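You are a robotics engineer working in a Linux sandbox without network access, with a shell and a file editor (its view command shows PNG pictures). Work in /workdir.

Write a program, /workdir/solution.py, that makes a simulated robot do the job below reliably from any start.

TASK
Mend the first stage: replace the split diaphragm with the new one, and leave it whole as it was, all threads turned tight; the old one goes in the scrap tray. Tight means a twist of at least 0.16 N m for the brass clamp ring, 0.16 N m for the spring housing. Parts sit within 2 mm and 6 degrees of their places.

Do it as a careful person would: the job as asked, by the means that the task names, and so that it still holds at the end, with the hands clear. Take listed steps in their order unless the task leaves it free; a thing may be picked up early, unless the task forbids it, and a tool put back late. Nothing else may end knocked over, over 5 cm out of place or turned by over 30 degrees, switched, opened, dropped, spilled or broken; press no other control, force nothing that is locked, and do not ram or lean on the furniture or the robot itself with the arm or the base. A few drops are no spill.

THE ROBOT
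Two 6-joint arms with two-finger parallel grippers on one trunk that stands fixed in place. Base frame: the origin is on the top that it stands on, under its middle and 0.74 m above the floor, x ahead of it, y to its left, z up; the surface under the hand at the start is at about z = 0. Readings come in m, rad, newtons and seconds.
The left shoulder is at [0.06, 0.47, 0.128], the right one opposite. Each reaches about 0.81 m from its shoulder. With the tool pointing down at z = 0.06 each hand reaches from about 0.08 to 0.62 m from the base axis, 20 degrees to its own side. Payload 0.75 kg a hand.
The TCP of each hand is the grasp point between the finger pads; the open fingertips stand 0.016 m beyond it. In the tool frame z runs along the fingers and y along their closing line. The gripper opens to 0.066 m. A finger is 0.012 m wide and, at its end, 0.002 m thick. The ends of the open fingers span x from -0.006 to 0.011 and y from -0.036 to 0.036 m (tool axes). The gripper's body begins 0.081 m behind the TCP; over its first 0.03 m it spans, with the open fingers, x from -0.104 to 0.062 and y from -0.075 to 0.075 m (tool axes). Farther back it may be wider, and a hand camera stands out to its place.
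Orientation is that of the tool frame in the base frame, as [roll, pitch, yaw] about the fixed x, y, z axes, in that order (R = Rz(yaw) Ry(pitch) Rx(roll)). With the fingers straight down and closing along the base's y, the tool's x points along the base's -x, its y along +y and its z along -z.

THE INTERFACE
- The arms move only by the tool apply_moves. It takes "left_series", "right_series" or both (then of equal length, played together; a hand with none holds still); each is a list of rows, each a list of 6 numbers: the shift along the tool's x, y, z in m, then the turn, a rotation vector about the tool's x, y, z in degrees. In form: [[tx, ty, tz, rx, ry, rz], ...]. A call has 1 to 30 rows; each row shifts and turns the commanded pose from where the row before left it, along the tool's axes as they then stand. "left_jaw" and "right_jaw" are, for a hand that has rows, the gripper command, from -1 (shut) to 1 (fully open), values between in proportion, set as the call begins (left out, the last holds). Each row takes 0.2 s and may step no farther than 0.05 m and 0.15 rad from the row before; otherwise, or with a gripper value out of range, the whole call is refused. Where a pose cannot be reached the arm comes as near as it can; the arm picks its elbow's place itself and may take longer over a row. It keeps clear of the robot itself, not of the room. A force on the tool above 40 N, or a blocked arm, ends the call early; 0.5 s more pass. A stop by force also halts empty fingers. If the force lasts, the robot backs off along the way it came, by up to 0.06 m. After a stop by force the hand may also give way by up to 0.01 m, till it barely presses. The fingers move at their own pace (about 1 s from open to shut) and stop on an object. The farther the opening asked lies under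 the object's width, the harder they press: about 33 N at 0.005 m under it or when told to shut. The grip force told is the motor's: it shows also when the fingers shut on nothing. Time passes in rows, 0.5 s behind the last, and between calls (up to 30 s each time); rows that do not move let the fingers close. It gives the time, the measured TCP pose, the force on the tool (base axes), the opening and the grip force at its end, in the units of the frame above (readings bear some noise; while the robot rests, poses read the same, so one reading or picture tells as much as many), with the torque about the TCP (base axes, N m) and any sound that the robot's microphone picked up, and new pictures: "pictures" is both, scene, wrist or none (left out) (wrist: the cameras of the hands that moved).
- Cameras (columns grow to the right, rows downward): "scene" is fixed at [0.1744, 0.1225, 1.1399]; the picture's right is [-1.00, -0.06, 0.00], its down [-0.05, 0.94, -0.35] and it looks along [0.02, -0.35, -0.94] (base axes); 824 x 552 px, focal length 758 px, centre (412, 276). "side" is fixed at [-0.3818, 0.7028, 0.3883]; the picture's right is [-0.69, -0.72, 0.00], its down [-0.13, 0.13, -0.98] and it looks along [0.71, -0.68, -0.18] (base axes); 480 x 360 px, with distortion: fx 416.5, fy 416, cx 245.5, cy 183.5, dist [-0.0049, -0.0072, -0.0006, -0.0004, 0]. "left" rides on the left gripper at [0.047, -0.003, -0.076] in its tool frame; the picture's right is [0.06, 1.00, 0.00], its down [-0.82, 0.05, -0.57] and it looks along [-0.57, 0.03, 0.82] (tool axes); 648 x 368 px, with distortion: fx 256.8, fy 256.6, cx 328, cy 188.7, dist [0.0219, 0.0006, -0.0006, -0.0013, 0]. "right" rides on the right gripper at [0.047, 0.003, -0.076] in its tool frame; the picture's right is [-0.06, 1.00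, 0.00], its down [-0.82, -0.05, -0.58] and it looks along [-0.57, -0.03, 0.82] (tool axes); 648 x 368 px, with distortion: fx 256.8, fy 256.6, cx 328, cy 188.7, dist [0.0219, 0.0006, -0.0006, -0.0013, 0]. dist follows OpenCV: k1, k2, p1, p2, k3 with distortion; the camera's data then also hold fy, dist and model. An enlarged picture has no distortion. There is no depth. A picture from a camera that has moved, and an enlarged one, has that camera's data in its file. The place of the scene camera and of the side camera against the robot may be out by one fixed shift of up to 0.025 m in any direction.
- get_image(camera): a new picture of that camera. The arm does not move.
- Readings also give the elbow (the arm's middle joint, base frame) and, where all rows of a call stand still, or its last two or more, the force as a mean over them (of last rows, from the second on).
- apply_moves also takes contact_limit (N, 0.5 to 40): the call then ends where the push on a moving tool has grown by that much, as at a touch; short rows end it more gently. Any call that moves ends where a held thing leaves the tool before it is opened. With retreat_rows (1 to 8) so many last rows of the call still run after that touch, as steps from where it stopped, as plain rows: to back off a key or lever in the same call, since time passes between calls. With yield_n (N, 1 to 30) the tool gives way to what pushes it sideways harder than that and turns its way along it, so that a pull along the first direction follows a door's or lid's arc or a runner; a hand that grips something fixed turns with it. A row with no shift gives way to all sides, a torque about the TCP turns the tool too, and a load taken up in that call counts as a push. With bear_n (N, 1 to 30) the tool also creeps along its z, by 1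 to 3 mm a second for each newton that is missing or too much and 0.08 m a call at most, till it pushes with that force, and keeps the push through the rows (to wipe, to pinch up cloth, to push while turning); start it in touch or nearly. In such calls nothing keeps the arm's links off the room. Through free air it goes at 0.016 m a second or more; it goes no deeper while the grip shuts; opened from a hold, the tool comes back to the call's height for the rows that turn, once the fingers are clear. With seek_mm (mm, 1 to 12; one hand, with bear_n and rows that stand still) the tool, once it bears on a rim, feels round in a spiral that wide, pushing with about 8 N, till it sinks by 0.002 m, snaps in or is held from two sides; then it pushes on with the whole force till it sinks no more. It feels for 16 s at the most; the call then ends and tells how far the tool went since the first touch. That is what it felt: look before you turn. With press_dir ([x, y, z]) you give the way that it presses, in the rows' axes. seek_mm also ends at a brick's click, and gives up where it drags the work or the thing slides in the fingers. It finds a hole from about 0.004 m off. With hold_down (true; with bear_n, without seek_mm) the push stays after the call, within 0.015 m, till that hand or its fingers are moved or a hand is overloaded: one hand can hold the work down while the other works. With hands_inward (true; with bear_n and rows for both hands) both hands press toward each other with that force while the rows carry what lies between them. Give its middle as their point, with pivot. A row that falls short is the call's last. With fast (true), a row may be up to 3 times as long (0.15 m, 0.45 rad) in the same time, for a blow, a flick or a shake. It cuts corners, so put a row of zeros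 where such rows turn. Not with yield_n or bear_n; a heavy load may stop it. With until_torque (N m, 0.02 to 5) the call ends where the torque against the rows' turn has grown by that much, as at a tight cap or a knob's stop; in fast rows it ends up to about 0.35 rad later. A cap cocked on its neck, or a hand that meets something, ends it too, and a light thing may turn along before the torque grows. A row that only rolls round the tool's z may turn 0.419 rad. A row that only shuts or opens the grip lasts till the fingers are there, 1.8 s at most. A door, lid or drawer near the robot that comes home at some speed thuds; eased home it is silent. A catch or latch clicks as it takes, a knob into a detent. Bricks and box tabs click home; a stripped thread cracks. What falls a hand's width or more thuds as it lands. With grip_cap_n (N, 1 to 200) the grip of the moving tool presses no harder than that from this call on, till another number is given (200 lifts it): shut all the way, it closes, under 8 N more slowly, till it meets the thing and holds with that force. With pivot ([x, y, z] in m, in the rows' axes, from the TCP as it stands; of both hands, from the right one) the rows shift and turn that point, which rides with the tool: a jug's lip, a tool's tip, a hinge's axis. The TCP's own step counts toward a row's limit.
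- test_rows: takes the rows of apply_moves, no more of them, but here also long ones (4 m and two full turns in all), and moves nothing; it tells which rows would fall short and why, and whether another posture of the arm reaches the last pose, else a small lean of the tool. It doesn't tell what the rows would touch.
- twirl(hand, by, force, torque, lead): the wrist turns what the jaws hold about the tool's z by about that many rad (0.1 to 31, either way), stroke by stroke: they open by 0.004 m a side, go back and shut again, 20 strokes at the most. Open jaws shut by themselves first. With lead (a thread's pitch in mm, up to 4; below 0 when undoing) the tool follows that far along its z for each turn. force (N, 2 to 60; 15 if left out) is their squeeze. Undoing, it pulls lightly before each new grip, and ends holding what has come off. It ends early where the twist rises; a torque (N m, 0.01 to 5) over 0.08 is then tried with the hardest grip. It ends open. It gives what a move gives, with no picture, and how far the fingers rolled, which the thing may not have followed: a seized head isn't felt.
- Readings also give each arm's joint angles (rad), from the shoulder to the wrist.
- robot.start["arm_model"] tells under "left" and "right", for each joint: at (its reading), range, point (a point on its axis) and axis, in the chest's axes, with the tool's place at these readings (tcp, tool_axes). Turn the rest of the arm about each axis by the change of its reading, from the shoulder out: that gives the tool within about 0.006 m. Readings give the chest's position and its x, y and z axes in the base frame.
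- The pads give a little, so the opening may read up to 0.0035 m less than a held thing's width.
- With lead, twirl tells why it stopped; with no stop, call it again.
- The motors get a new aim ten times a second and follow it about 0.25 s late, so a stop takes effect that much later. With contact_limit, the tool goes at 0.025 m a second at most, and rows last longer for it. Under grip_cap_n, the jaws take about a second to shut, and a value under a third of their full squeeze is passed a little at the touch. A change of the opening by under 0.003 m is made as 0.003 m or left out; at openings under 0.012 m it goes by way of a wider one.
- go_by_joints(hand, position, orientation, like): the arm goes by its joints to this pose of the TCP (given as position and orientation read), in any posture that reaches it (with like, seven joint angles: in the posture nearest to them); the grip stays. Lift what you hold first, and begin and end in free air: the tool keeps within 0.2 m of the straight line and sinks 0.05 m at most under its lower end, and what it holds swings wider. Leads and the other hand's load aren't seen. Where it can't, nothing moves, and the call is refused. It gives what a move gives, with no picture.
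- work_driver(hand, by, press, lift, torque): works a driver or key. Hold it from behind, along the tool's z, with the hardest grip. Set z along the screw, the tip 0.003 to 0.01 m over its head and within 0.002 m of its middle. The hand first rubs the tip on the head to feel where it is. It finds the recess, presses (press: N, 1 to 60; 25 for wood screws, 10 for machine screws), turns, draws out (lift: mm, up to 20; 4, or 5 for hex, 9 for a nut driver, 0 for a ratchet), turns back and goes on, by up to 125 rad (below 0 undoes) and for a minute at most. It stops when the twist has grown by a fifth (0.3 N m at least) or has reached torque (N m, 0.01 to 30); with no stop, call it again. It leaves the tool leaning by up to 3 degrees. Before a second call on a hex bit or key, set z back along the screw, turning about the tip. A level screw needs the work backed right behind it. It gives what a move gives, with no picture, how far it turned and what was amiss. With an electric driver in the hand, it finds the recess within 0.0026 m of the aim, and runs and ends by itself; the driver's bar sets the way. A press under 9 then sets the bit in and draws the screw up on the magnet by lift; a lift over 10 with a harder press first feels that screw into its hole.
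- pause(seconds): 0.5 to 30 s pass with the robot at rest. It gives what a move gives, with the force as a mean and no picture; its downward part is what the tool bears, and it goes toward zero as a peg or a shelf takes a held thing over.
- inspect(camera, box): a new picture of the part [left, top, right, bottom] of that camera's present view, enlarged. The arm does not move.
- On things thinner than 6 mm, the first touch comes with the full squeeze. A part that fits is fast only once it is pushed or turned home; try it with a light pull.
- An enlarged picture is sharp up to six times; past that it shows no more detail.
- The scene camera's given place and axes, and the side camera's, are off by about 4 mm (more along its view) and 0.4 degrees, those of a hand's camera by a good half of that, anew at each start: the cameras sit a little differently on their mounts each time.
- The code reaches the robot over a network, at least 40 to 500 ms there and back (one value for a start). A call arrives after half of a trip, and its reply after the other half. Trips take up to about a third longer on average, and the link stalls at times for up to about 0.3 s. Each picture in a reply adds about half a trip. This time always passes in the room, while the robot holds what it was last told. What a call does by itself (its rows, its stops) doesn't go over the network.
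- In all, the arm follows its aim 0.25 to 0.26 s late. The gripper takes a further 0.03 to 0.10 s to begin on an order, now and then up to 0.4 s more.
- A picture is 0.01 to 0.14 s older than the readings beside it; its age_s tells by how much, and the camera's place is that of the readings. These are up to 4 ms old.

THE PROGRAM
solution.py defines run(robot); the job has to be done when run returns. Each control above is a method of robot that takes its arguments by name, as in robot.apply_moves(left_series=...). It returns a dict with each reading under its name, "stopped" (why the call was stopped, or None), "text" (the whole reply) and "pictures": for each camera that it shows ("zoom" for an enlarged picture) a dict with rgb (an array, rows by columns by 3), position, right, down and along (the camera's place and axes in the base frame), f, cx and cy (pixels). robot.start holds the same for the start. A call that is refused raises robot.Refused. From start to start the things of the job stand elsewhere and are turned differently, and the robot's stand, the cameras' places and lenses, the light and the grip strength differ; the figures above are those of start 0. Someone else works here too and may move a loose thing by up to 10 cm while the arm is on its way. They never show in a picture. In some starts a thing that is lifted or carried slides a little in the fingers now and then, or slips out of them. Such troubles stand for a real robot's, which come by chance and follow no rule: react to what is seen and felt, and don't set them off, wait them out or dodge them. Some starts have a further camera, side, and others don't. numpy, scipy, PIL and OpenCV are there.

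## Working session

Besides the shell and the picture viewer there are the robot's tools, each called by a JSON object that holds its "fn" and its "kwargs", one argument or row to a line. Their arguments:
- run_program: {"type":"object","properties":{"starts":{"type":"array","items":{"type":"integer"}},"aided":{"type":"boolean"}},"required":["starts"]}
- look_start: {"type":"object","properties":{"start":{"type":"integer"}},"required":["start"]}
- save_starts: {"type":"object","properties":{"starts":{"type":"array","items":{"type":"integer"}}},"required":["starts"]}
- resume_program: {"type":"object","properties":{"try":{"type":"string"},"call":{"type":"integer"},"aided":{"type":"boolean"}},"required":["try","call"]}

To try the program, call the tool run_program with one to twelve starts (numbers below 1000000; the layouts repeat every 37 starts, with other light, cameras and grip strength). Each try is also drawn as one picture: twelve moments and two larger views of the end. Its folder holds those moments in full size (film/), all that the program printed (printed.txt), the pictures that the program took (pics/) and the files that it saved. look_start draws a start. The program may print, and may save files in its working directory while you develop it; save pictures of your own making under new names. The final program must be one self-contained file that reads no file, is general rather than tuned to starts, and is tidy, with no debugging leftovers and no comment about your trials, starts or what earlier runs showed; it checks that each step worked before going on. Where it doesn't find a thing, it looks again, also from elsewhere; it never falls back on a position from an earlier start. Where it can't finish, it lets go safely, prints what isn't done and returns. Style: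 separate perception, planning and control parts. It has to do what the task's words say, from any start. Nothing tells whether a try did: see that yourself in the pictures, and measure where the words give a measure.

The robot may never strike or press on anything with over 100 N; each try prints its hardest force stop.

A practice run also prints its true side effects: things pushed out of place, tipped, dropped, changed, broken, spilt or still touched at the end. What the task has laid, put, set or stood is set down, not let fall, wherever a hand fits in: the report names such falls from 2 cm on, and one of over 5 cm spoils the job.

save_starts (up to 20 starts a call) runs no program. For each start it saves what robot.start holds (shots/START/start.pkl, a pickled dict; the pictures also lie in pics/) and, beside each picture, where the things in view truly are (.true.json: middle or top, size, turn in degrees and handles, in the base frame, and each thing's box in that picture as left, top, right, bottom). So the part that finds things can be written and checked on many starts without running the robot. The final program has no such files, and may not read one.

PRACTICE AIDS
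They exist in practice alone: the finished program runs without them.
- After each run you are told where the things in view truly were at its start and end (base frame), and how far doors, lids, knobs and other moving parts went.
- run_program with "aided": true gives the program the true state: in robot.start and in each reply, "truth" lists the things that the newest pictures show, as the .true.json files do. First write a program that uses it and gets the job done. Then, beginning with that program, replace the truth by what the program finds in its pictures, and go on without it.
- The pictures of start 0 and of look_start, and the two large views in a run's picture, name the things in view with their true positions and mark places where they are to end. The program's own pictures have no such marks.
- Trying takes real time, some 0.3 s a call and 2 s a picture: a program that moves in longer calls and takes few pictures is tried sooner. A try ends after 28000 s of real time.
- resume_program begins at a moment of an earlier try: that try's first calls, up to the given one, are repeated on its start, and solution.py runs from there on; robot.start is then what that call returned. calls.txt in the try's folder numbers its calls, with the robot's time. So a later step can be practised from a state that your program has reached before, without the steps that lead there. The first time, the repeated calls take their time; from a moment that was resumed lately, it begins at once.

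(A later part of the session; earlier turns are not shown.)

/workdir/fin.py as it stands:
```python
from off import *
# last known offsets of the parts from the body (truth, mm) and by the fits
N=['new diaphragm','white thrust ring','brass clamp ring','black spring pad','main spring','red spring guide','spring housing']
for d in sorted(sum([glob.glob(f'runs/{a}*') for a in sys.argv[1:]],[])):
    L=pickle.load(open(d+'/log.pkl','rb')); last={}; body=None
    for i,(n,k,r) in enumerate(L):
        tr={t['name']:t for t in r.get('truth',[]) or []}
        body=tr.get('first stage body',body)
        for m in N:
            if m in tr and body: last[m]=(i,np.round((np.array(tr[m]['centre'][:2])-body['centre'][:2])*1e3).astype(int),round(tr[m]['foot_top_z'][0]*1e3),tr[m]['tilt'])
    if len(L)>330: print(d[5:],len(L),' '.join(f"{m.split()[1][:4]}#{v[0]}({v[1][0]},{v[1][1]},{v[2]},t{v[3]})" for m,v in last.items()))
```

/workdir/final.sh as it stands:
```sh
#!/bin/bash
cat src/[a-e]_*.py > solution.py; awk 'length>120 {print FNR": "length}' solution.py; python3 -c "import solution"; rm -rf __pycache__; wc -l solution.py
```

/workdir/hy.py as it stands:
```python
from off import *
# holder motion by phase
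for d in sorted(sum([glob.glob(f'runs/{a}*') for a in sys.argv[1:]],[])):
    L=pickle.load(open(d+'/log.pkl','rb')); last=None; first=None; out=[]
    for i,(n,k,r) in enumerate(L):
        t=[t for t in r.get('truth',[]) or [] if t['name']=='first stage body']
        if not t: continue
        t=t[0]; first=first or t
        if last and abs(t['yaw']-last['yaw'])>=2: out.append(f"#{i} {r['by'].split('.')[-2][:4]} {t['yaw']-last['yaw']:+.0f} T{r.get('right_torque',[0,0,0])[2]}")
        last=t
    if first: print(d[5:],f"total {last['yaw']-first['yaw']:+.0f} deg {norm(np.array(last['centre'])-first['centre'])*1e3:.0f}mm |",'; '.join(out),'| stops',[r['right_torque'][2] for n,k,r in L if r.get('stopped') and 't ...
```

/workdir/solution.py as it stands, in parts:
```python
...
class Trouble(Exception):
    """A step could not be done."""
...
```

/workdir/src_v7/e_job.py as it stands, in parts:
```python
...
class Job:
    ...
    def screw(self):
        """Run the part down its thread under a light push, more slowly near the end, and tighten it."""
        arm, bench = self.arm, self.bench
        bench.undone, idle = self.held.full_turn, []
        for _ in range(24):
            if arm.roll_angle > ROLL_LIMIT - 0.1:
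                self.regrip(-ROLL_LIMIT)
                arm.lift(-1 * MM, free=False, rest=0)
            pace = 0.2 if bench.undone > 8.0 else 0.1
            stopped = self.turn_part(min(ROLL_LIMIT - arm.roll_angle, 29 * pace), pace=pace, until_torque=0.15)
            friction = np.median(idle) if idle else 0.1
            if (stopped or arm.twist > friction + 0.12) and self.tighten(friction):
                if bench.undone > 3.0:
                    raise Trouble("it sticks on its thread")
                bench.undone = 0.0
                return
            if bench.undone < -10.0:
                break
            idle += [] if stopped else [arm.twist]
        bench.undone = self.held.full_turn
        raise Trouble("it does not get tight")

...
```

```bash
cd /workdir; for d in runs/049_*; do echo "$d: $(grep -E 'Trying to|GAVE UP|ALL DONE|Traceback|!!' $d/out.txt | tr '\n' '|' | cut -c1-400)"; done; python3 fin.py 049 | cut -c1-170; python3 hy.py 049 | cut -c1-160
```

```text
runs/049_start123: ALL DONE|
runs/049_start124: ALL DONE|
runs/049_start125: ALL DONE|
runs/049_start126: ALL DONE|
runs/049_start127: ALL DONE|
runs/049_start128: ALL DONE|
runs/049_start129: ALL DONE|
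runs/049_start130: ALL DONE|
runs/049_start148: ALL DONE|
runs/049_start149: ALL DONE|
runs/049_start150: ALL DONE|
runs/049_start151: ALL DONE|
049_start123 477 diap#476(0,0,85,t0) hous#476(0,0,72,t0) thru#408(-1,0,88,t0) clam#438(0,0,82,t0) spri#417(0,1,94,t0) spri#408(0,1,102,t0) spri#408(0,1,124,t0)
049_start124 491 diap#490(0,0,85,t0) hous#490(0,0,72,t0) thru#449(0,0,88,t0) clam#449(0,0,82,t0) spri#490(0,0,94,t0) spri#449(0,1,102,t0) spri#417(0,0,124,t0)
049_start125 481 diap#480(0,1,85,t0) hous#480(0,0,72,t0) thru#416(0,0,88,t0) clam#437(0,0,82,t0) spri#416(0,1,94,t0) spri#406(0,1,102,t0) spri#406(0,1,124,t0)
049_start126 515 diap#514(-1,0,85,t0) hous#514(0,0,72,t0) thru#446(0,0,88,t0) clam#468(0,0,82,t0) spri#514(-1,0,94,t0) spri#468(0,0,102,t0) spri#435(0,0,124,t0)
049_start127 507 diap#506(0,1,85,t0) hous#506(0,0,72,t0) thru#461(0,1,88,t0) clam#461(0,0,82,t0) spri#461(0,1,94,t0) spri#461(1,1,102,t0) spri#432(0,1,124,t0)
049_start128 487 diap#486(0,0,85,t0) hous#486(0,0,72,t0) thru#412(0,0,88,t0) clam#442(0,0,82,t0) spri#442(0,0,94,t0) spri#412(0,0,102,t0) spri#412(1,0,124,t0)
049_start129 467 diap#466(1,0,85,t0) hous#466(0,0,72,t0) thru#422(0,0,88,t0) clam#466(0,0,82,t0) spri#422(0,0,94,t0) spri#422(0,0,102,t0) spri#392(1,0,124,t0)
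049_start130 484 diap#483(0,-1,85,t0) hous#483(0,0,72,t0) thru#438(-1,0,88,t0) clam#438(0,0,82,t0) spri#438(-1,0,94,t0) spri#438(0,0,102,t0) spri#407(0,0,124,t0)
049_start148 484 diap#483(-1,0,85,t0) hous#483(0,0,72,t0) thru#417(-1,0,88,t0) clam#438(0,0,82,t0) spri#438(0,0,94,t0) spri#438(0,0,102,t0) spri#408(0,0,124,t0)
049_start149 473 diap#472(-1,-1,85,t0) hous#472(0,0,72,t0) thru#399(0,-1,88,t0) clam#428(0,0,82,t0) spri#428(0,0,94,t0) spri#408(-1,-1,102,t0) spri#399(-1,-1,124,t0)
049_start150 460 diap#459(0,0,85,t0) hous#459(0,0,72,t0) thru#394(-1,0,88,t0) clam#417(0,0,82,t0) spri#417(0,0,94,t0) spri#417(1,1,102,t0) spri#386(1,0,124,t0)
049_start151 488 diap#487(0,0,85,t0) hous#487(0,0,72,t0) thru#413(0,0,88,t0) clam#443(0,0,82,t0) spri#413(1,0,94,t0) spri#413(1,0,102,t0) spri#413(1,1,124,t0)
049_start123 total +0 deg 0mm |  | stops [-0.32, -0.3] loosen [-0.2, -0.28]
049_start124 total +1 deg 2mm |  | stops [-0.3, -0.31] loosen [-0.23, -0.28]
049_start125 total +0 deg 0mm |  | stops [-0.19, -0.27] loosen [-0.24, -0.15]
049_start126 total +1 deg 1mm |  | stops [-0.31, -0.2] loosen [-0.24, -0.21]
049_start127 total +0 deg 0mm |  | stops [-0.23, -0.32] loosen [-0.24, -0.17]
049_start128 total +0 deg 0mm |  | stops [-0.28, -0.26] loosen [-0.19, -0.22]
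049_start129 total +0 deg 1mm |  | stops [-0.34, -0.27] loosen [-0.21, -0.15]
049_start130 total +1 deg 2mm |  | stops [-0.3, -0.28] loosen [-0.2, -0.19]
049_start148 total +1 deg 2mm |  | stops [-0.29, -0.32] loosen [-0.25, -0.36]
049_start149 total +0 deg 0mm |  | stops [-0.14, -0.25] loosen [-0.31, -0.28]
049_start150 total +1 deg 1mm |  | stops [-0.37, -0.33] loosen [-0.21, -0.2]
049_start151 total +0 deg 1mm |  | stops [-0.23, -0.31] loosen [-0.22, -0.19]
```

```bash
cd /workdir && ls runs/037_start77 | head; sed -n '1,3p;300,304p' runs/037_start74/calls.txt | cut -c1-400; cat runs/037_start74/printed.txt | head; cat src/b_see.py
```

```text
calls.txt
film
film.png
pics
printed.txt
solution.py


# =============================================================================
# Perception
# =============================================================================

PLATE_HALF = np.array([72.0, 58.0]) * MM  # the holder's plate
PLATE_TOP = 17.5 * MM
TRAY_HALF = np.array([55.0, 45.0]) * MM
TRAY_RIM, TRAY_FLOOR = 22 * MM, 4 * MM
BOARD_TOP = 17 * MM                       # where the new diaphragm is offered
HOUSING_TOP = 143.3 * MM
HOUSING_HOLE = 3.9 * MM
FINGERTIP = 16.0 * MM                     # beyond the TCP
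FULL_OPENING = 66.0 * MM

# The housing on its side.
LYING_TILT = 1.83
LYING_PROFILE = np.array([(0, 24, 35), (22, 13, 13)]) * MM  # from above: places from its middle on, half widths
LYING_MIDDLE = 24 * MM                                      # its middle's height
LYING_NECK = np.array([28, 0, 16.5]) * MM                   # from the table under its middle

# One open finger's outline near its end as the camera sees it: from, to, outward (tool frame, mm).
FINGER_OUTLINE = [((8.7, 33.0, 16.0), (-0.9, 33.0, 16.0), (0, -1, 0)),
                  ((-0.9, 33.0, 16.0), (-2.8, 33.2, 10.0), (-1, 0, 0)),
                  ((8.5, 35.3, 16.0), (7.2, 40.0, 16.0), (1, 0, 0))]

# Mixes of red, green and blue.
RED = (1.0, 0.0, 0.0)
BRIGHT = (0.33, 0.34, 0.33)
WARM = (1.0, 0.0, -1.0)


def picture_pose(picture):
    axes = np.array([picture["right"], picture["down"], picture["along"]], float).T
    return np.array(picture["position"], float), Rotation.from_matrix(axes).as_matrix()


def sample(image, pixels):
    return map_coordinates(image, [pixels[..., 1], pixels[..., 0]], order=1, mode="nearest")


def soften(gaps, scale):
    """Residuals whose squares grow only slowly beyond scale, so that stray edges count little."""
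    return np.sign(gaps) * scale * np.sqrt(np.log1p((gaps / scale) ** 2))


class Rig:
    """The arm and its camera as they truly are.

    The errors are six joint offsets, the camera's shift and turn on its seat, and a lift.
    """

    SPREAD = np.r_[1e-5, 0.004, 0.004, 0.08, 0.08, 0.08, [2.5 * MM] * 3, [0.004] * 3, 1.5 * MM]

    def __init__(self, chain, reading):
        self.chain = chain
        tcp, axes = read_pose(reading)
        place, view = picture_pose(reading["pictures"]["right"])
        self.seat = axes.T @ (place - tcp), axes.T @ view
        self.errors = np.zeros(13)
        self.whole_view = View(reading["pictures"]["right"], self, chain.home)

    @property
    def offsets(self):
        return self.errors[:6]

    def joints_of(self, picture, seed):
        """The joint readings at which a picture was taken."""
        place, view = picture_pose(picture)
        axes = view @ self.seat[1].T
        return self.chain.inverse(place - axes @ self.seat[0], axes, seed)

    def tool(self, joints):
        tcp, axes = self.chain.forward(joints + self.offsets)
        return tcp + self.errors[12] * UP, axes

    def joints_for(self, tcp, axes, seed):
        return self.chain.inverse(tcp - self.errors[12] * UP, axes, seed + self.offsets) - self.offsets

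    def camera_in_tool(self):
        return self.seat[0] + self.errors[6:9], turn(self.errors[9:12]) @ self.seat[1]

    def camera(self, joints):
        tcp, axes = self.tool(joints)
        place, view = self.camera_in_tool()
        return tcp + axes @ place, axes @ view


def read_pose(reading):
    return (np.array(reading["right_position"], float),
            Rotation.from_euler("xyz", reading["right_orientation"]).as_matrix())


class View:
    """A picture of the hand camera, placed by the rig."""

    def __init__(self, picture, rig, seed, opening=FULL_OPENING):
        self.rgb = np.asarray(picture["rgb"], np.float32)
        self.opening = opening
        self.focal = np.array([picture["f"], picture.get("fy", picture["f"])], float)
        self.centre = np.array([picture["cx"], picture["cy"]], float) - 0.5
        self.distortion = picture.get("dist")
        self.rig = rig
        self.joints = rig.joints_of(picture, seed)
        self.place()

    def place(self):
        self.position, self.axes = self.rig.camera(self.joints)

    def from_tool(self, points):
        tcp, axes = self.rig.tool(self.joints)
        return tcp + np.asarray(points) @ axes.T

    def project(self, points):
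        local = (np.asarray(points) - self.position) @ self.axes
        depth = np.maximum(local[..., 2], 1e-3)
        x, y = local[..., 0] / depth, local[..., 1] / depth
        if self.distortion is not None:
            k1, k2, p1, p2, k3 = self.distortion
            r = np.minimum(x * x + y * y, 4.0)
            gain = 1 + r * (k1 + r * (k2 + r * k3))
            x, y = (x * gain + 2 * p1 * x * y + p2 * (r + 2 * x * x),
                    y * gain + 2 * p2 * x * y + p1 * (r + 2 * y * y))
        return np.stack([x, y], -1) * self.focal + self.centre

    def shows(self, pixels, margin=3):
        rows, columns = self.rgb.shape[:2]
        return ((pixels[..., 0] > margin) & (pixels[..., 0] < columns - 1 - margin)
                & (pixels[..., 1] > margin) & (pixels[..., 1] < rows - 1 - margin))

    def sees(self, points):
        """Which points are in the picture and not behind a finger."""
        tcp, axes = self.rig.tool(self.joints)
        eye = self.rig.camera_in_tool()[0]
        rays = (points - tcp) @ axes - eye
        to_tips = (FINGERTIP - eye[2]) / np.maximum(rays[..., 2:], 1e-6)
        to_back = (eye[0] + 10 * MM) / np.maximum(-rays[..., :1], 1e-6)
        crossing = eye + rays * np.minimum(np.minimum(to_tips, to_back), 1.0)
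        hidden = (np.abs(crossing[..., 1]) > self.opening / 2 - 0.5 * MM) & (crossing[..., 0] < 10 * MM)
        return self.shows(self.project(points)) & ~hidden

    def channel(self, mix):
        return self.rgb @ np.array(mix, np.float32)

    def lightness(self):
        return np.log(self.channel(BRIGHT) + 12.0)

    def warmth(self):
        """About 0.35 on wood, 0 on white and grey, and -0.2 on the holder's plate."""
        return self.channel(WARM) / (self.rgb[..., 0] + self.rgb[..., 2] + 20.0)

    def normals(self, points, along, outward):
        """Pixels of an outline's points and its outward normals in the picture."""
        pixels = self.project(points)
        tangent = self.project(points + 1e-5 * along) - pixels
        normal = np.stack([tangent[:, 1], -tangent[:, 0]], -1)
        normal /= np.linalg.norm(normal, axis=1, keepdims=True) + 1e-12
        side = np.sum((self.project(points + 1e-5 * outward) - pixels) * normal, axis=1)
        return pixels, normal * np.where(side < 0, -1.0, 1.0)[:, None]

    def trace(self, image, pixels, normals, span):
        """Where the image rises most steeply along each normal, within span (an angle)."""
        reach = max(span * self.focal[0], 2.5)
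        steps = np.arange(-reach - 2, reach + 2, 0.2)
        profile = sample(image, pixels[:, None] + steps[None, :, None] * normals[:, None])
        slope = gaussian_filter1d(profile, 5, axis=1, order=1)[:, 10:-10] * 5
        best = slope.argmax(axis=1)
        edges = pixels + steps[10:-10][best][:, None] * normals
        inside = (best > 0) & (best < slope.shape[1] - 1) & self.shows(edges)
        return edges, np.where(inside, slope.max(axis=1), 0.0)

    def from_above(self, image, low, high, z, cell):
        """The image spread on a level plane, and which of its cells are in view."""
        x, y = np.meshgrid(np.arange(low[0], high[0], cell), np.arange(low[1], high[1], cell), indexing="ij")
        points = np.stack([x, y, np.full_like(x, z)], -1)
        return sample(image, self.project(points)), self.sees(points), points


class Edges:
    """Edge points found in a view, with the model points that they belong to."""

    def __init__(self, view, model, edges, normals, good):
        self.view, self.model = view, model[good]
        self.edges, self.normals, self.good = edges[good], normals[good], good

    def misfit(self, points):
        """Distances of the placed model points from their edges, in mrad."""
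        gap = np.sum((self.view.project(points) - self.edges) * self.normals, axis=1)
        return 1e3 * gap / self.view.focal[0]


def in_base(frame, points):
    """Points of a level frame (x, y, yaw) in the base frame."""
    return points @ about_z(frame[2]).T + [frame[0], frame[1], 0.0]


def ring_points(radius, z, count=72, arc=np.pi, middle=0.0):
    """Points of a level circle about the z axis, and their outward directions."""
    angles = middle + arc * np.linspace(-1, 1, count, endpoint=False)
    outward = np.stack([np.cos(angles), np.sin(angles), np.zeros(count)], -1)
    return radius * outward + z * UP, outward


def peaks(places, scores, floor, apart):
    """The few places that score best, no two of them close together."""
    best = []
    while len(best) < 3 and np.any(scores > floor):
        best.append(places[scores.argmax()])
        scores = np.where(np.linalg.norm((places - best[-1])[:, :2], axis=1) < apart, floor, scores)
    return best


def spot_outline(view, likeness, profile, z, near, reach, floor):
    """Where, as (x, y, yaw), a level outline best covers the cells whose likeness is 1, not -1.

    The outline's profile holds places along its middle line and its half widths there.
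    """
    along, half = profile
    cell, size = 3 * MM, reach + np.hypot(along[-1], half[-1]) + 20 * MM
    values, seen, points = view.from_above(np.clip(likeness, -1.0, 1.0), near[:2] - size, near[:2] + size, z, cell)
    values = np.where(seen, values + 1.0, 0.0).astype(np.float32)
    x, y = np.meshgrid(*[np.arange(-38, 39) * cell] * 2, indexing="ij")
    yaws, scores = np.arange(0, 2 * np.pi, 0.06), []
    for yaw in yaws:
        u, v = np.cos(yaw) * x + np.sin(yaw) * y, np.cos(yaw) * y - np.sin(yaw) * x
        out = np.maximum(abs(u) - along[-1], abs(v) - np.interp(u, along, half))
        inner, outer = (out < 0) & (out > -25 * MM), (out > 0) & (out < 18 * MM)
        stencil = (inner / inner.sum() - outer / outer.sum()).astype(np.float32)
        scores.append(cv2.filter2D(values, -1, stencil, borderType=cv2.BORDER_CONSTANT))
    allowed = np.linalg.norm(points[..., :2] - near[:2], axis=-1) < reach
    poses = np.dstack([points[..., :2], yaws[np.argmax(scores, axis=0)]])
    return peaks(poses[allowed], np.max(scores, axis=0)[allowed], floor, along[-1])


def spot_plate(view, near, reach):
    """Rough (x, y, yaw) of the holder, whose plate is bluish, or None."""
    bluish = np.where(view.channel(BRIGHT) > 150, -1.0, (0.12 - view.warmth()) / 0.2)
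    return next(iter(spot_outline(view, bluish, PLATE_HALF[:, None], PLATE_TOP, near, reach, 0.75)), None)


def spot_tray(view, near, reach):
    """(x, y, yaw) of the red tray, or None."""
    red, green, blue = np.moveaxis(view.rgb + 8.0, -1, 0)
    redness = np.log(red * blue / green ** 2) / 0.2 - 1.8
    return next(iter(spot_outline(view, redness, TRAY_HALF[:, None], 0.75 * TRAY_RIM, near, reach, 0.9)), None)


def spot_lying_housing(view, near, reach):
    """For each silvery patch that could be the housing on its side, guesses at its neck's place and its tilt."""
    bright = view.channel(BRIGHT)
    silvery = np.minimum((0.07 - view.warmth()) / 0.04, (bright / np.median(bright) - 0.65) / 0.1)
    return [[(in_base((x, y, yaw), LYING_NECK), LYING_TILT * about_z(yaw)[:2, 1])
             for yaw in heading + 0.07 * np.array([0, 1, -1, 2, -2, 3, -3])]
            for x, y, heading in spot_outline(view, silvery, LYING_PROFILE, LYING_MIDDLE, near, reach, 1.1)]


def spot_blue_disc(view, near, reach):
    """Rough place of the blue diaphragm near a place of about its height, or None."""
    cell = 1 * MM
    red, _, blue = np.moveaxis(view.rgb + 10.0, -1, 0)
    values, seen, points = view.from_above(np.log(blue / red), near[:2] - reach, near[:2] + reach, near[2], cell)
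    values = np.where(seen, np.clip(values / 0.2 - 2.8, -1.0, 1.0), -1.0).astype(np.float32)
    out = np.hypot(*np.meshgrid(*[np.arange(-24, 25) * cell] * 2))
    disc, around = (out > 7 * MM) & (out < 12 * MM), (out > 16 * MM) & (out < 24 * MM)
    score = cv2.filter2D(values, -1, (disc / disc.sum() - around / around.sum()).astype(np.float32))
    peak = np.unravel_index(score.argmax(), score.shape)
    return points[peak] if score[peak] > 1.1 else None


def plate_edges(view, holder, span):
    """The plate's upper edges, where they stand against the wood."""
    spread = np.linspace(-0.9, 0.9, 30)[:, None]
    sides = np.array([[1.0, 0, 0], [-1.0, 0, 0], [0, 1.0, 0], [0, -1.0, 0]])
    half = np.r_[PLATE_HALF, 0.0]
    model = np.vstack([(side + spread * np.cross(UP, side)) * half + PLATE_TOP * UP for side in sides])
    points = in_base(holder, model)
    outward = np.repeat(sides, len(spread), axis=0) @ about_z(holder[2]).T
    pixels, normals = view.normals(points, np.cross(UP, outward), outward)
    edges, strength = view.trace(view.channel(WARM), pixels, normals, span)
    beside = normals * max(2.5, 0.008 * view.focal[0])
    warmth = view.warmth()
    good = ((strength > 3) & (sample(warmth, edges - beside) < 0.0) & (sample(warmth, edges + beside) > 0.12)
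            & (np.sum((view.position - points) * outward, axis=1) < span * 0.2))
    return Edges(view, model, edges, normals, good)


def housing_edges(view, holder, span):
    """The rim of the black hole in the housing's top."""
    model, outward = ring_points(HOUSING_HOLE, HOUSING_TOP, 40)
    outward = outward @ about_z(holder[2]).T
    pixels, normals = view.normals(in_base(holder, model), np.cross(UP, outward), outward)
    edges, strength = view.trace(view.lightness(), pixels, normals, span)
    return Edges(view, model, edges, normals, strength > 0.05)


def finger_edges(view, span):
    """The outlines of the two open fingertips against a lighter ground."""
    model, along, outward = [], [], []
    for side in (-1.0, 1.0):
        for start, end, out in FINGER_OUTLINE:
            start, end, out = (np.array(v) * [1.0, side, 1.0] * MM for v in (start, end, out))
            for share in np.linspace(0.15, 0.85, 12):
                model.append(start + share * (end - start))
                along.append((end - start) / norm(end - start))
                outward.append(out / MM)
    model = np.array(model)
    axes = view.rig.tool(view.joints)[1]
    pixels, normals = view.normals(view.from_tool(model), np.array(along) @ axes.T, np.array(outward) @ axes.T)
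    edges, strength = view.trace(np.log(view.channel(RED) + 30.0), pixels, normals, span)
    return Edges(view, model, edges, normals, strength > 0.05)


def calibrate(rig, holder, views, finger_view=None, spans=(0.02, 0.01)):
    """Fit the rig's errors and the holder's place to views of the closed first stage.

    Returns the holder's place and the share of the expected edge points that fit.
    """
    everything = views + ([finger_view] if finger_view else [])
    for span in spans:
        for view in everything:
            view.place()
        fixed = [plate_edges(view, holder, span) for view in views]
        if span < 0.035:
            fixed += [housing_edges(view, holder, span) for view in views]
        fingers = [finger_edges(finger_view, span)] if finger_view else []

        def gaps(values):
            rig.errors = values[:13]
            for view in everything:
                view.place()
            parts = [found.misfit(in_base(values[13:], found.model)) for found in fixed]
            parts += [found.misfit(found.view.from_tool(found.model)) for found in fingers] * 2
            return np.concatenate(parts)

        def costs(values):
            return np.r_[soften(gaps(values), 100 * span) / (250 * span), values[:13] / Rig.SPREAD]

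        values = least_squares(costs, np.r_[rig.errors, holder], max_nfev=25,
                               x_scale=np.r_[Rig.SPREAD, 0.02, 0.02, 0.1]).x
        fitting, holder = np.sum(np.abs(gaps(values)) < 2.5), values[13:]
    return holder, fitting / (110.0 * len(views) + 144 * len(fingers))


def follow_holder(view, holder, spans=(0.04, 0.015, 0.008)):
    """The holder's place by its plate's edges, and how many edge points bear it out."""
    for span in spans:
        found = plate_edges(view, holder, span)

        def gaps(values):
            return found.misfit(in_base(values, found.model))

        before = holder
        holder = least_squares(lambda v: np.r_[soften(gaps(v), 100 * span), (v - before) / [0.02, 0.02, 0.2]],
                               holder, x_scale=[0.01, 0.01, 0.1], max_nfev=25).x
    return holder, int(np.sum(np.abs(gaps(holder)) < 2.5))


class Shape:
    """A round part as the camera sees it, in mm from the middle of its underside.

    Its circles are (radius, height); its solids, which may hide them, (bore, radius, from, to).
    """

    COUNT = 72

    def __init__(self, circles, solids):
        self.solids = np.array(solids) * MM
        self.points = np.array([ring_points(radius * MM, z * MM, self.COUNT)[0] for radius, z in circles])

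    def placed(self, place, tilt=LEVEL):
        return place + self.points @ turn([tilt[0], tilt[1], 0.0]).T

    def hides(self, place, points, eye):
        """Which points it hides from an eye when it stands level at a place."""
        starts, rays = points - place, eye - points
        nearest = -np.sum((starts * rays)[..., :2], axis=-1) / np.sum(rays[..., :2] ** 2, axis=-1)
        hidden = np.zeros(points.shape[:-1], bool)
        for bore, radius, low, high in self.solids:
            enters, leaves = np.clip(np.sort([(z - starts[..., 2]) / rays[..., 2] for z in (low, high)], 0), 0.002, 1)
            shares = np.array([enters, leaves, np.clip(nearest, enters, leaves)])
            out = np.linalg.norm((starts + shares[..., None] * rays)[..., :2], axis=-1)
            hidden |= (leaves > enters) & (out.min(axis=0) < radius) & (out.max(axis=0) > bore)
        return hidden


BODY_SHAPE = Shape([(13.65, 88.9), (15.2, 90), (20.15, 83), (21.15, 81), (22.6, 74.1)],
                   [(13.8, 15.1, 82, 88.8), (0, 20, 74, 81)])
DIAPHRAGM_SHAPE = Shape([(13.15, 2.3), (6.55, 2.4), (4.55, 11.6), (3.72, 12.5)],
                        [(0, 13.0, 0, 2.1), (0, 4.4, 2.3, 11.5)])
THRUST_RING_SHAPE = Shape([(13.1, 7.3), (9.55, 7.3), (12.5, 7.9), (10.15, 7.9), (13.1, 0.5), (9.55, 0.5)],
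                          [(9.7, 12.95, 0.4, 7.3)])
CLAMP_RING_SHAPE = Shape([(10.55, 17.85), (18.6, 18.1), (10.6, 14.8)],
                         [(10.7, 18.4, 14.9, 17.9), (15, 19.5, 0, 16.5)])
PAD_SHAPE = Shape([(8.85, 7.45), (5.15, 16.5), (4.13, 17.5), (8.87, 0.2)],
                  [(0, 8.7, 0, 7.3), (0, 5, 7.5, 16.3)])
SPRING_SHAPE = Shape([(10.07, 35.2), (9.05, 36.2), (10.05, 27.7)],
                     [(0, 9.9, 27.8, 35), (0, 9.3, 0, 27.8)])
HOUSING_SHAPE = Shape([(3.9, 71.3), (12.85, 71.3), (15.1, 69.2)],
                      [(0, 24, 0, 24), (0, 20, 24, 45), (0, 14.8, 45, 69)])
LYING_SHAPE = Shape([(24, -64), (21.7, -64.5), (15.1, 4.7)],  # the housing from the middle of its neck
                    [(0, 23.7, -64.2, -30), (0, 19, -30, -17), (0, 14.8, -17, 4.5)])


class EdgeMap:
    """How sharply a view's colours change, and which way."""

    def __init__(self, view, blur):
        down, right = np.gradient(cv2.GaussianBlur(view.rgb, (0, 0), blur) * 2.5 * blur, axis=(0, 1))
        self.tensor = np.stack([right * right, right * down, down * down], -1).mean(axis=2).astype(np.float32)

    def response(self, pixels, normals):
        """From 0 up: how clearly an edge with these normals runs through these pixels."""
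        flat = pixels.reshape(-1, pixels.shape[-2], 2).astype(np.float32)
        values = np.concatenate([cv2.remap(self.tensor, flat[first:first + 30000], None, cv2.INTER_LINEAR)
                                 for first in range(0, len(flat), 30000)])
        xx, xy, yy = np.moveaxis(values.reshape(pixels.shape[:-1] + (3,)), -1, 0)
        across = xx * normals[..., 0] ** 2 + 2 * xy * normals[..., 0] * normals[..., 1] + yy * normals[..., 1] ** 2
        return np.log(np.maximum((across + 9.0) / (3 * np.abs(xx + yy - across) + 9.0), 1.0))


def circle_normals(pixels):
    along = np.roll(pixels, -1, -2) - np.roll(pixels, 1, -2)
    return along[..., ::-1] * [1.0, -1.0] / (np.linalg.norm(along, axis=-1, keepdims=True) + 1e-9)


@dataclass
class Sighting:
    place: np.ndarray
    tilt: np.ndarray
    share: float         # of the expected edges that were seen


def in_sight(view, shape, place, others, tilt):
    """Which of the shape's points are to be seen; others are the (shape, place) that may hide them."""
    eye = place + (view.position - place) @ turn([tilt[0], tilt[1], 0.0])
    visible = view.sees(shape.placed(place, tilt)) & ~shape.hides(place, shape.placed(place), eye)
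    for other, where in others:
        visible &= ~other.hides(where, shape.placed(place, tilt), view.position)
    return visible


def search_shape(view, shape, place, shifts, blur, others=(), tilt=LEVEL, every=1):
    """Scores of the shape at each shift from a place; blur is a length at that place."""
    visible = in_sight(view, shape, place, others, tilt)[:, ::every]
    edges = EdgeMap(view, max(0.8, blur * view.focal[0] / norm(view.position - place)))
    scores = []
    for some in np.array_split(shifts, len(shifts) // 2000 + 1):
        pixels = view.project(some[:, None, None] + shape.placed(place, tilt)[:, ::every])
        scores.append((np.minimum(edges.response(pixels, circle_normals(pixels)), 3.5) * visible).sum(axis=(1, 2)))
    return np.concatenate(scores) / max(visible.sum(), 30)


def lattice(reach, step, ray=UP, depths=(0.0,)):
    """A level square grid of shifts, repeated at some depths along a ray."""
    across = np.arange(-reach, reach + step / 2, step)
    return np.array([[x, y, 0.0] + depth * ray for x in across for y in across for depth in depths])


def spot_standing(view, shape, places):
    """The few among these places at which a part of this shape most clearly seems to stand."""
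    places = places[view.sees(places)]
    tiles = np.unique(np.floor(places / 0.04), axis=0, return_inverse=True)[1].ravel()
    scores = np.zeros(len(places))
    for tile in np.unique(tiles):
        some = places[tiles == tile]
        middle = some.mean(axis=0)
        scores[tiles == tile] = search_shape(view, shape, middle, some - middle, 1.0 * MM, every=2)
    return peaks(places, scores, 0.5, 15 * MM)


def fit_shape(view, shape, guess, reach=6 * MM, doubt=0.7 * MM, sway=0.01, others=(), tilt=LEVEL):
    """Find a part near a guess, whose height is known to within doubt and its tilt to within sway."""
    ray = view.position - shape.placed(guess)[0].mean(axis=0)
    ray, place = ray / ray[2], guess
    for span, step, depths in ((reach, 0.5 * MM, (0.0,) if doubt < MM else np.linspace(-2, 2, 5) * doubt),
                               (0.6 * MM, 0.15 * MM, np.linspace(-1, 1, 5) * doubt)):
        shifts = lattice(span, step, ray, depths)
        scores = search_shape(view, shape, place, shifts, 0.6 * step, others, tilt)
        place = place + shifts[(scores - 0.03 * ((place[2] + shifts[:, 2] - guess[2]) / doubt) ** 2).argmax()]
    edges, pose = EdgeMap(view, 1.1), np.r_[place, tilt]
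    prior, spread = np.r_[guess[2], tilt], np.array([doubt, sway, sway])
    for span in (4.0, 2.5, 1.5):
        pixels = view.project(shape.placed(pose[:3], pose[3:]))
        normals, steps = circle_normals(pixels), np.arange(-span - 1, span + 1.1, 0.2)
        profile = edges.response(pixels + steps[:, None, None, None] * normals, normals)
        profile = gaussian_filter1d(profile, 3, axis=0)
        best, visible = profile.argmax(axis=0), in_sight(view, shape, pose[:3], others, pose[3:])
        good = visible & (profile.max(axis=0) > 0.7) & (np.abs(steps[best]) <= span)
        found, weight = pixels + steps[best][..., None] * normals, 2.0 * np.sqrt(16 / max(good.sum(), 16))

        def costs(values):
            gaps = np.sum((view.project(shape.placed(values[:3], values[3:])) - found) * normals, axis=-1)
            return np.r_[weight * soften(gaps[good], 0.4 * span), (values[2:] - prior) / spread]

        pose = least_squares(costs, pose, x_scale=[MM, MM, MM, 0.05, 0.05], max_nfev=15).x
    return Sighting(pose[:3], pose[3:], good.sum() / max(visible.sum(), 40))


def fit_best(view, shape, guesses, **doubts):
    """The first clear fit from these guesses (place, tilt), or else the best of them."""
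    fits = []
    for place, tilt in guesses:
        fits.append(fit_shape(view, shape, place, tilt=tilt, **doubts))
        if fits[-1].share > 0.65:
            break
    return max(fits, key=lambda fit: fit.share)sed: can't read runs/037_start74/calls.txt: No such file or directory
cat: runs/037_start74/printed.txt: No such file or directory
```

```bash
cd /workdir && sed -n '1,3p;300,303p' runs/037_start77/calls.txt | cut -c1-300; wc -l runs/037_start77/calls.txt; cat runs/037_start77/printed.txt | head; ls runs/037_start77/pics | head -5; ls runs/037_start77/film; grep -E "tighten" runs/049_start123/out.txt | cut -c1-170; df -h /workdir | tail -1
```

```text
1 1.5 s apply_moves
2 1.7 s get_image
3 2.5 s inspect
158 runs/037_start77/calls.txt
Trying to take off the spring housing: it does not come to stand where it was to.
Trying to take off the spring housing: it does not come to stand where it was to.
Trying to take off the spring housing: it does not come to stand where it was to.
Trying to take off the spring housing: it does not come to stand where it was to.
Trying to take off the spring housing: it does not come to stand where it was to.
Trying to take off the spring housing: it does not come to stand where it was to.
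Not done: take off the spring housing; take off the spring with its guide; take off the spring pad; take off the clamp ring; take off the thrust ring; put the split diaphragm in the scrap tray; fit the new diaphragm; fit the thrust ring; fit the clamp ring; fit the spring pad; fit the spring with its guide; fit the spring housing.
000_left.json
000_left.png
000_right.json
000_right.png
000_scene.json
00_0s.png
01_19s.png
02_37s.png
03_53s.png
04_70s.png
05_88s.png
06_106s.png
07_127s.png
08_153s.png
09_182s.png
10_215s.png
11_246s.png
#329 screw.tighten.roll t=606 p=[ 268.8 -316.1   81.9] tilt=[-0.1 -0.5] j6=1.48 F=[-1, 0, 0] Tz=0.28 w=37.8 
#330 screw.tighten.roll t=608 p=[ 268.7 -316.2   81.9] tilt=[-0.1 -0.4] j6=1.50 F=[0, 2, -1] Tz=0.38 w=37.8 
#331 screw.tighten.roll t=609 p=[ 268.8 -316.1   81.8] tilt=[-0.2 -0.4] j6=1.54 F=[0, -1, 1] Tz=0.28 w=37.8 
#332 screw.tighten.roll t=610 p=[ 268.8 -316.2   81.8] tilt=[-0.1 -0.3] j6=1.56 F=[0, 1, 2] Tz=0.42 w=37.8 
#333 screw.tighten.roll t=611 p=[ 268.7 -316.2   81.8] tilt=[-0.2 -0.4] j6=1.59 F=[-1, -1, 1] Tz=0.33 w=37.8 
#334 screw.tighten.roll t=613 p=[ 268.8 -316.2   81.8] tilt=[-0.2 -0.4] j6=1.61 F=[0, 1, 2] Tz=0.5 w=37.8 
#466 screw.tighten.roll t=866 p=[ 268.9 -316.1   73.6] tilt=[-0.  -0.7] j6=2.02 F=[0, -2, -1] Tz=0.28 w=48.0 
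#467 screw.tighten.roll t=868 p=[ 268.8 -316.1   73.6] tilt=[-0.1 -0.6] j6=2.04 F=[0, -2, 1] Tz=0.44 w=48.0 
/dev/vda        252G   15G   67G  18% /
```

```bash
cd /workdir && python3 - <<'E'
p='src/e_job.py'; s=open(p).read()
old="""                    raise Trouble("it sticks on its thread")
                bench.undone = 0.0
                return
"""
new="""                    raise Trouble("it sticks on its thread")
                bench.undone = 0.0
                print(f"The {self.held.name} is tight, at a twist of {arm.twist - friction:.2f} N m.")
                return
"""
assert s.count(old)==1
open(p,'w').write(s.replace(old,new))
E
./final.sh && grep -n -E "open\(|pickle|truth|imwrite|import " solution.py; python3 -m pyflakes solution.py 2>/dev/null; cp -r src src_v8; md5sum solution.py
```

```text
1636 solution.py
11:import itertools
12:from contextlib import suppress
13:from dataclasses import dataclass, replace
14:from functools import partial
16:import cv2
17:import numpy as np
18:from scipy.ndimage import gaussian_filter1d, map_coordinates
19:from scipy.optimize import least_squares
20:from scipy.spatial.transform import Rotation
3c8f60b4eeb5e349ee5055a0a1c8edcd  solution.py
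```

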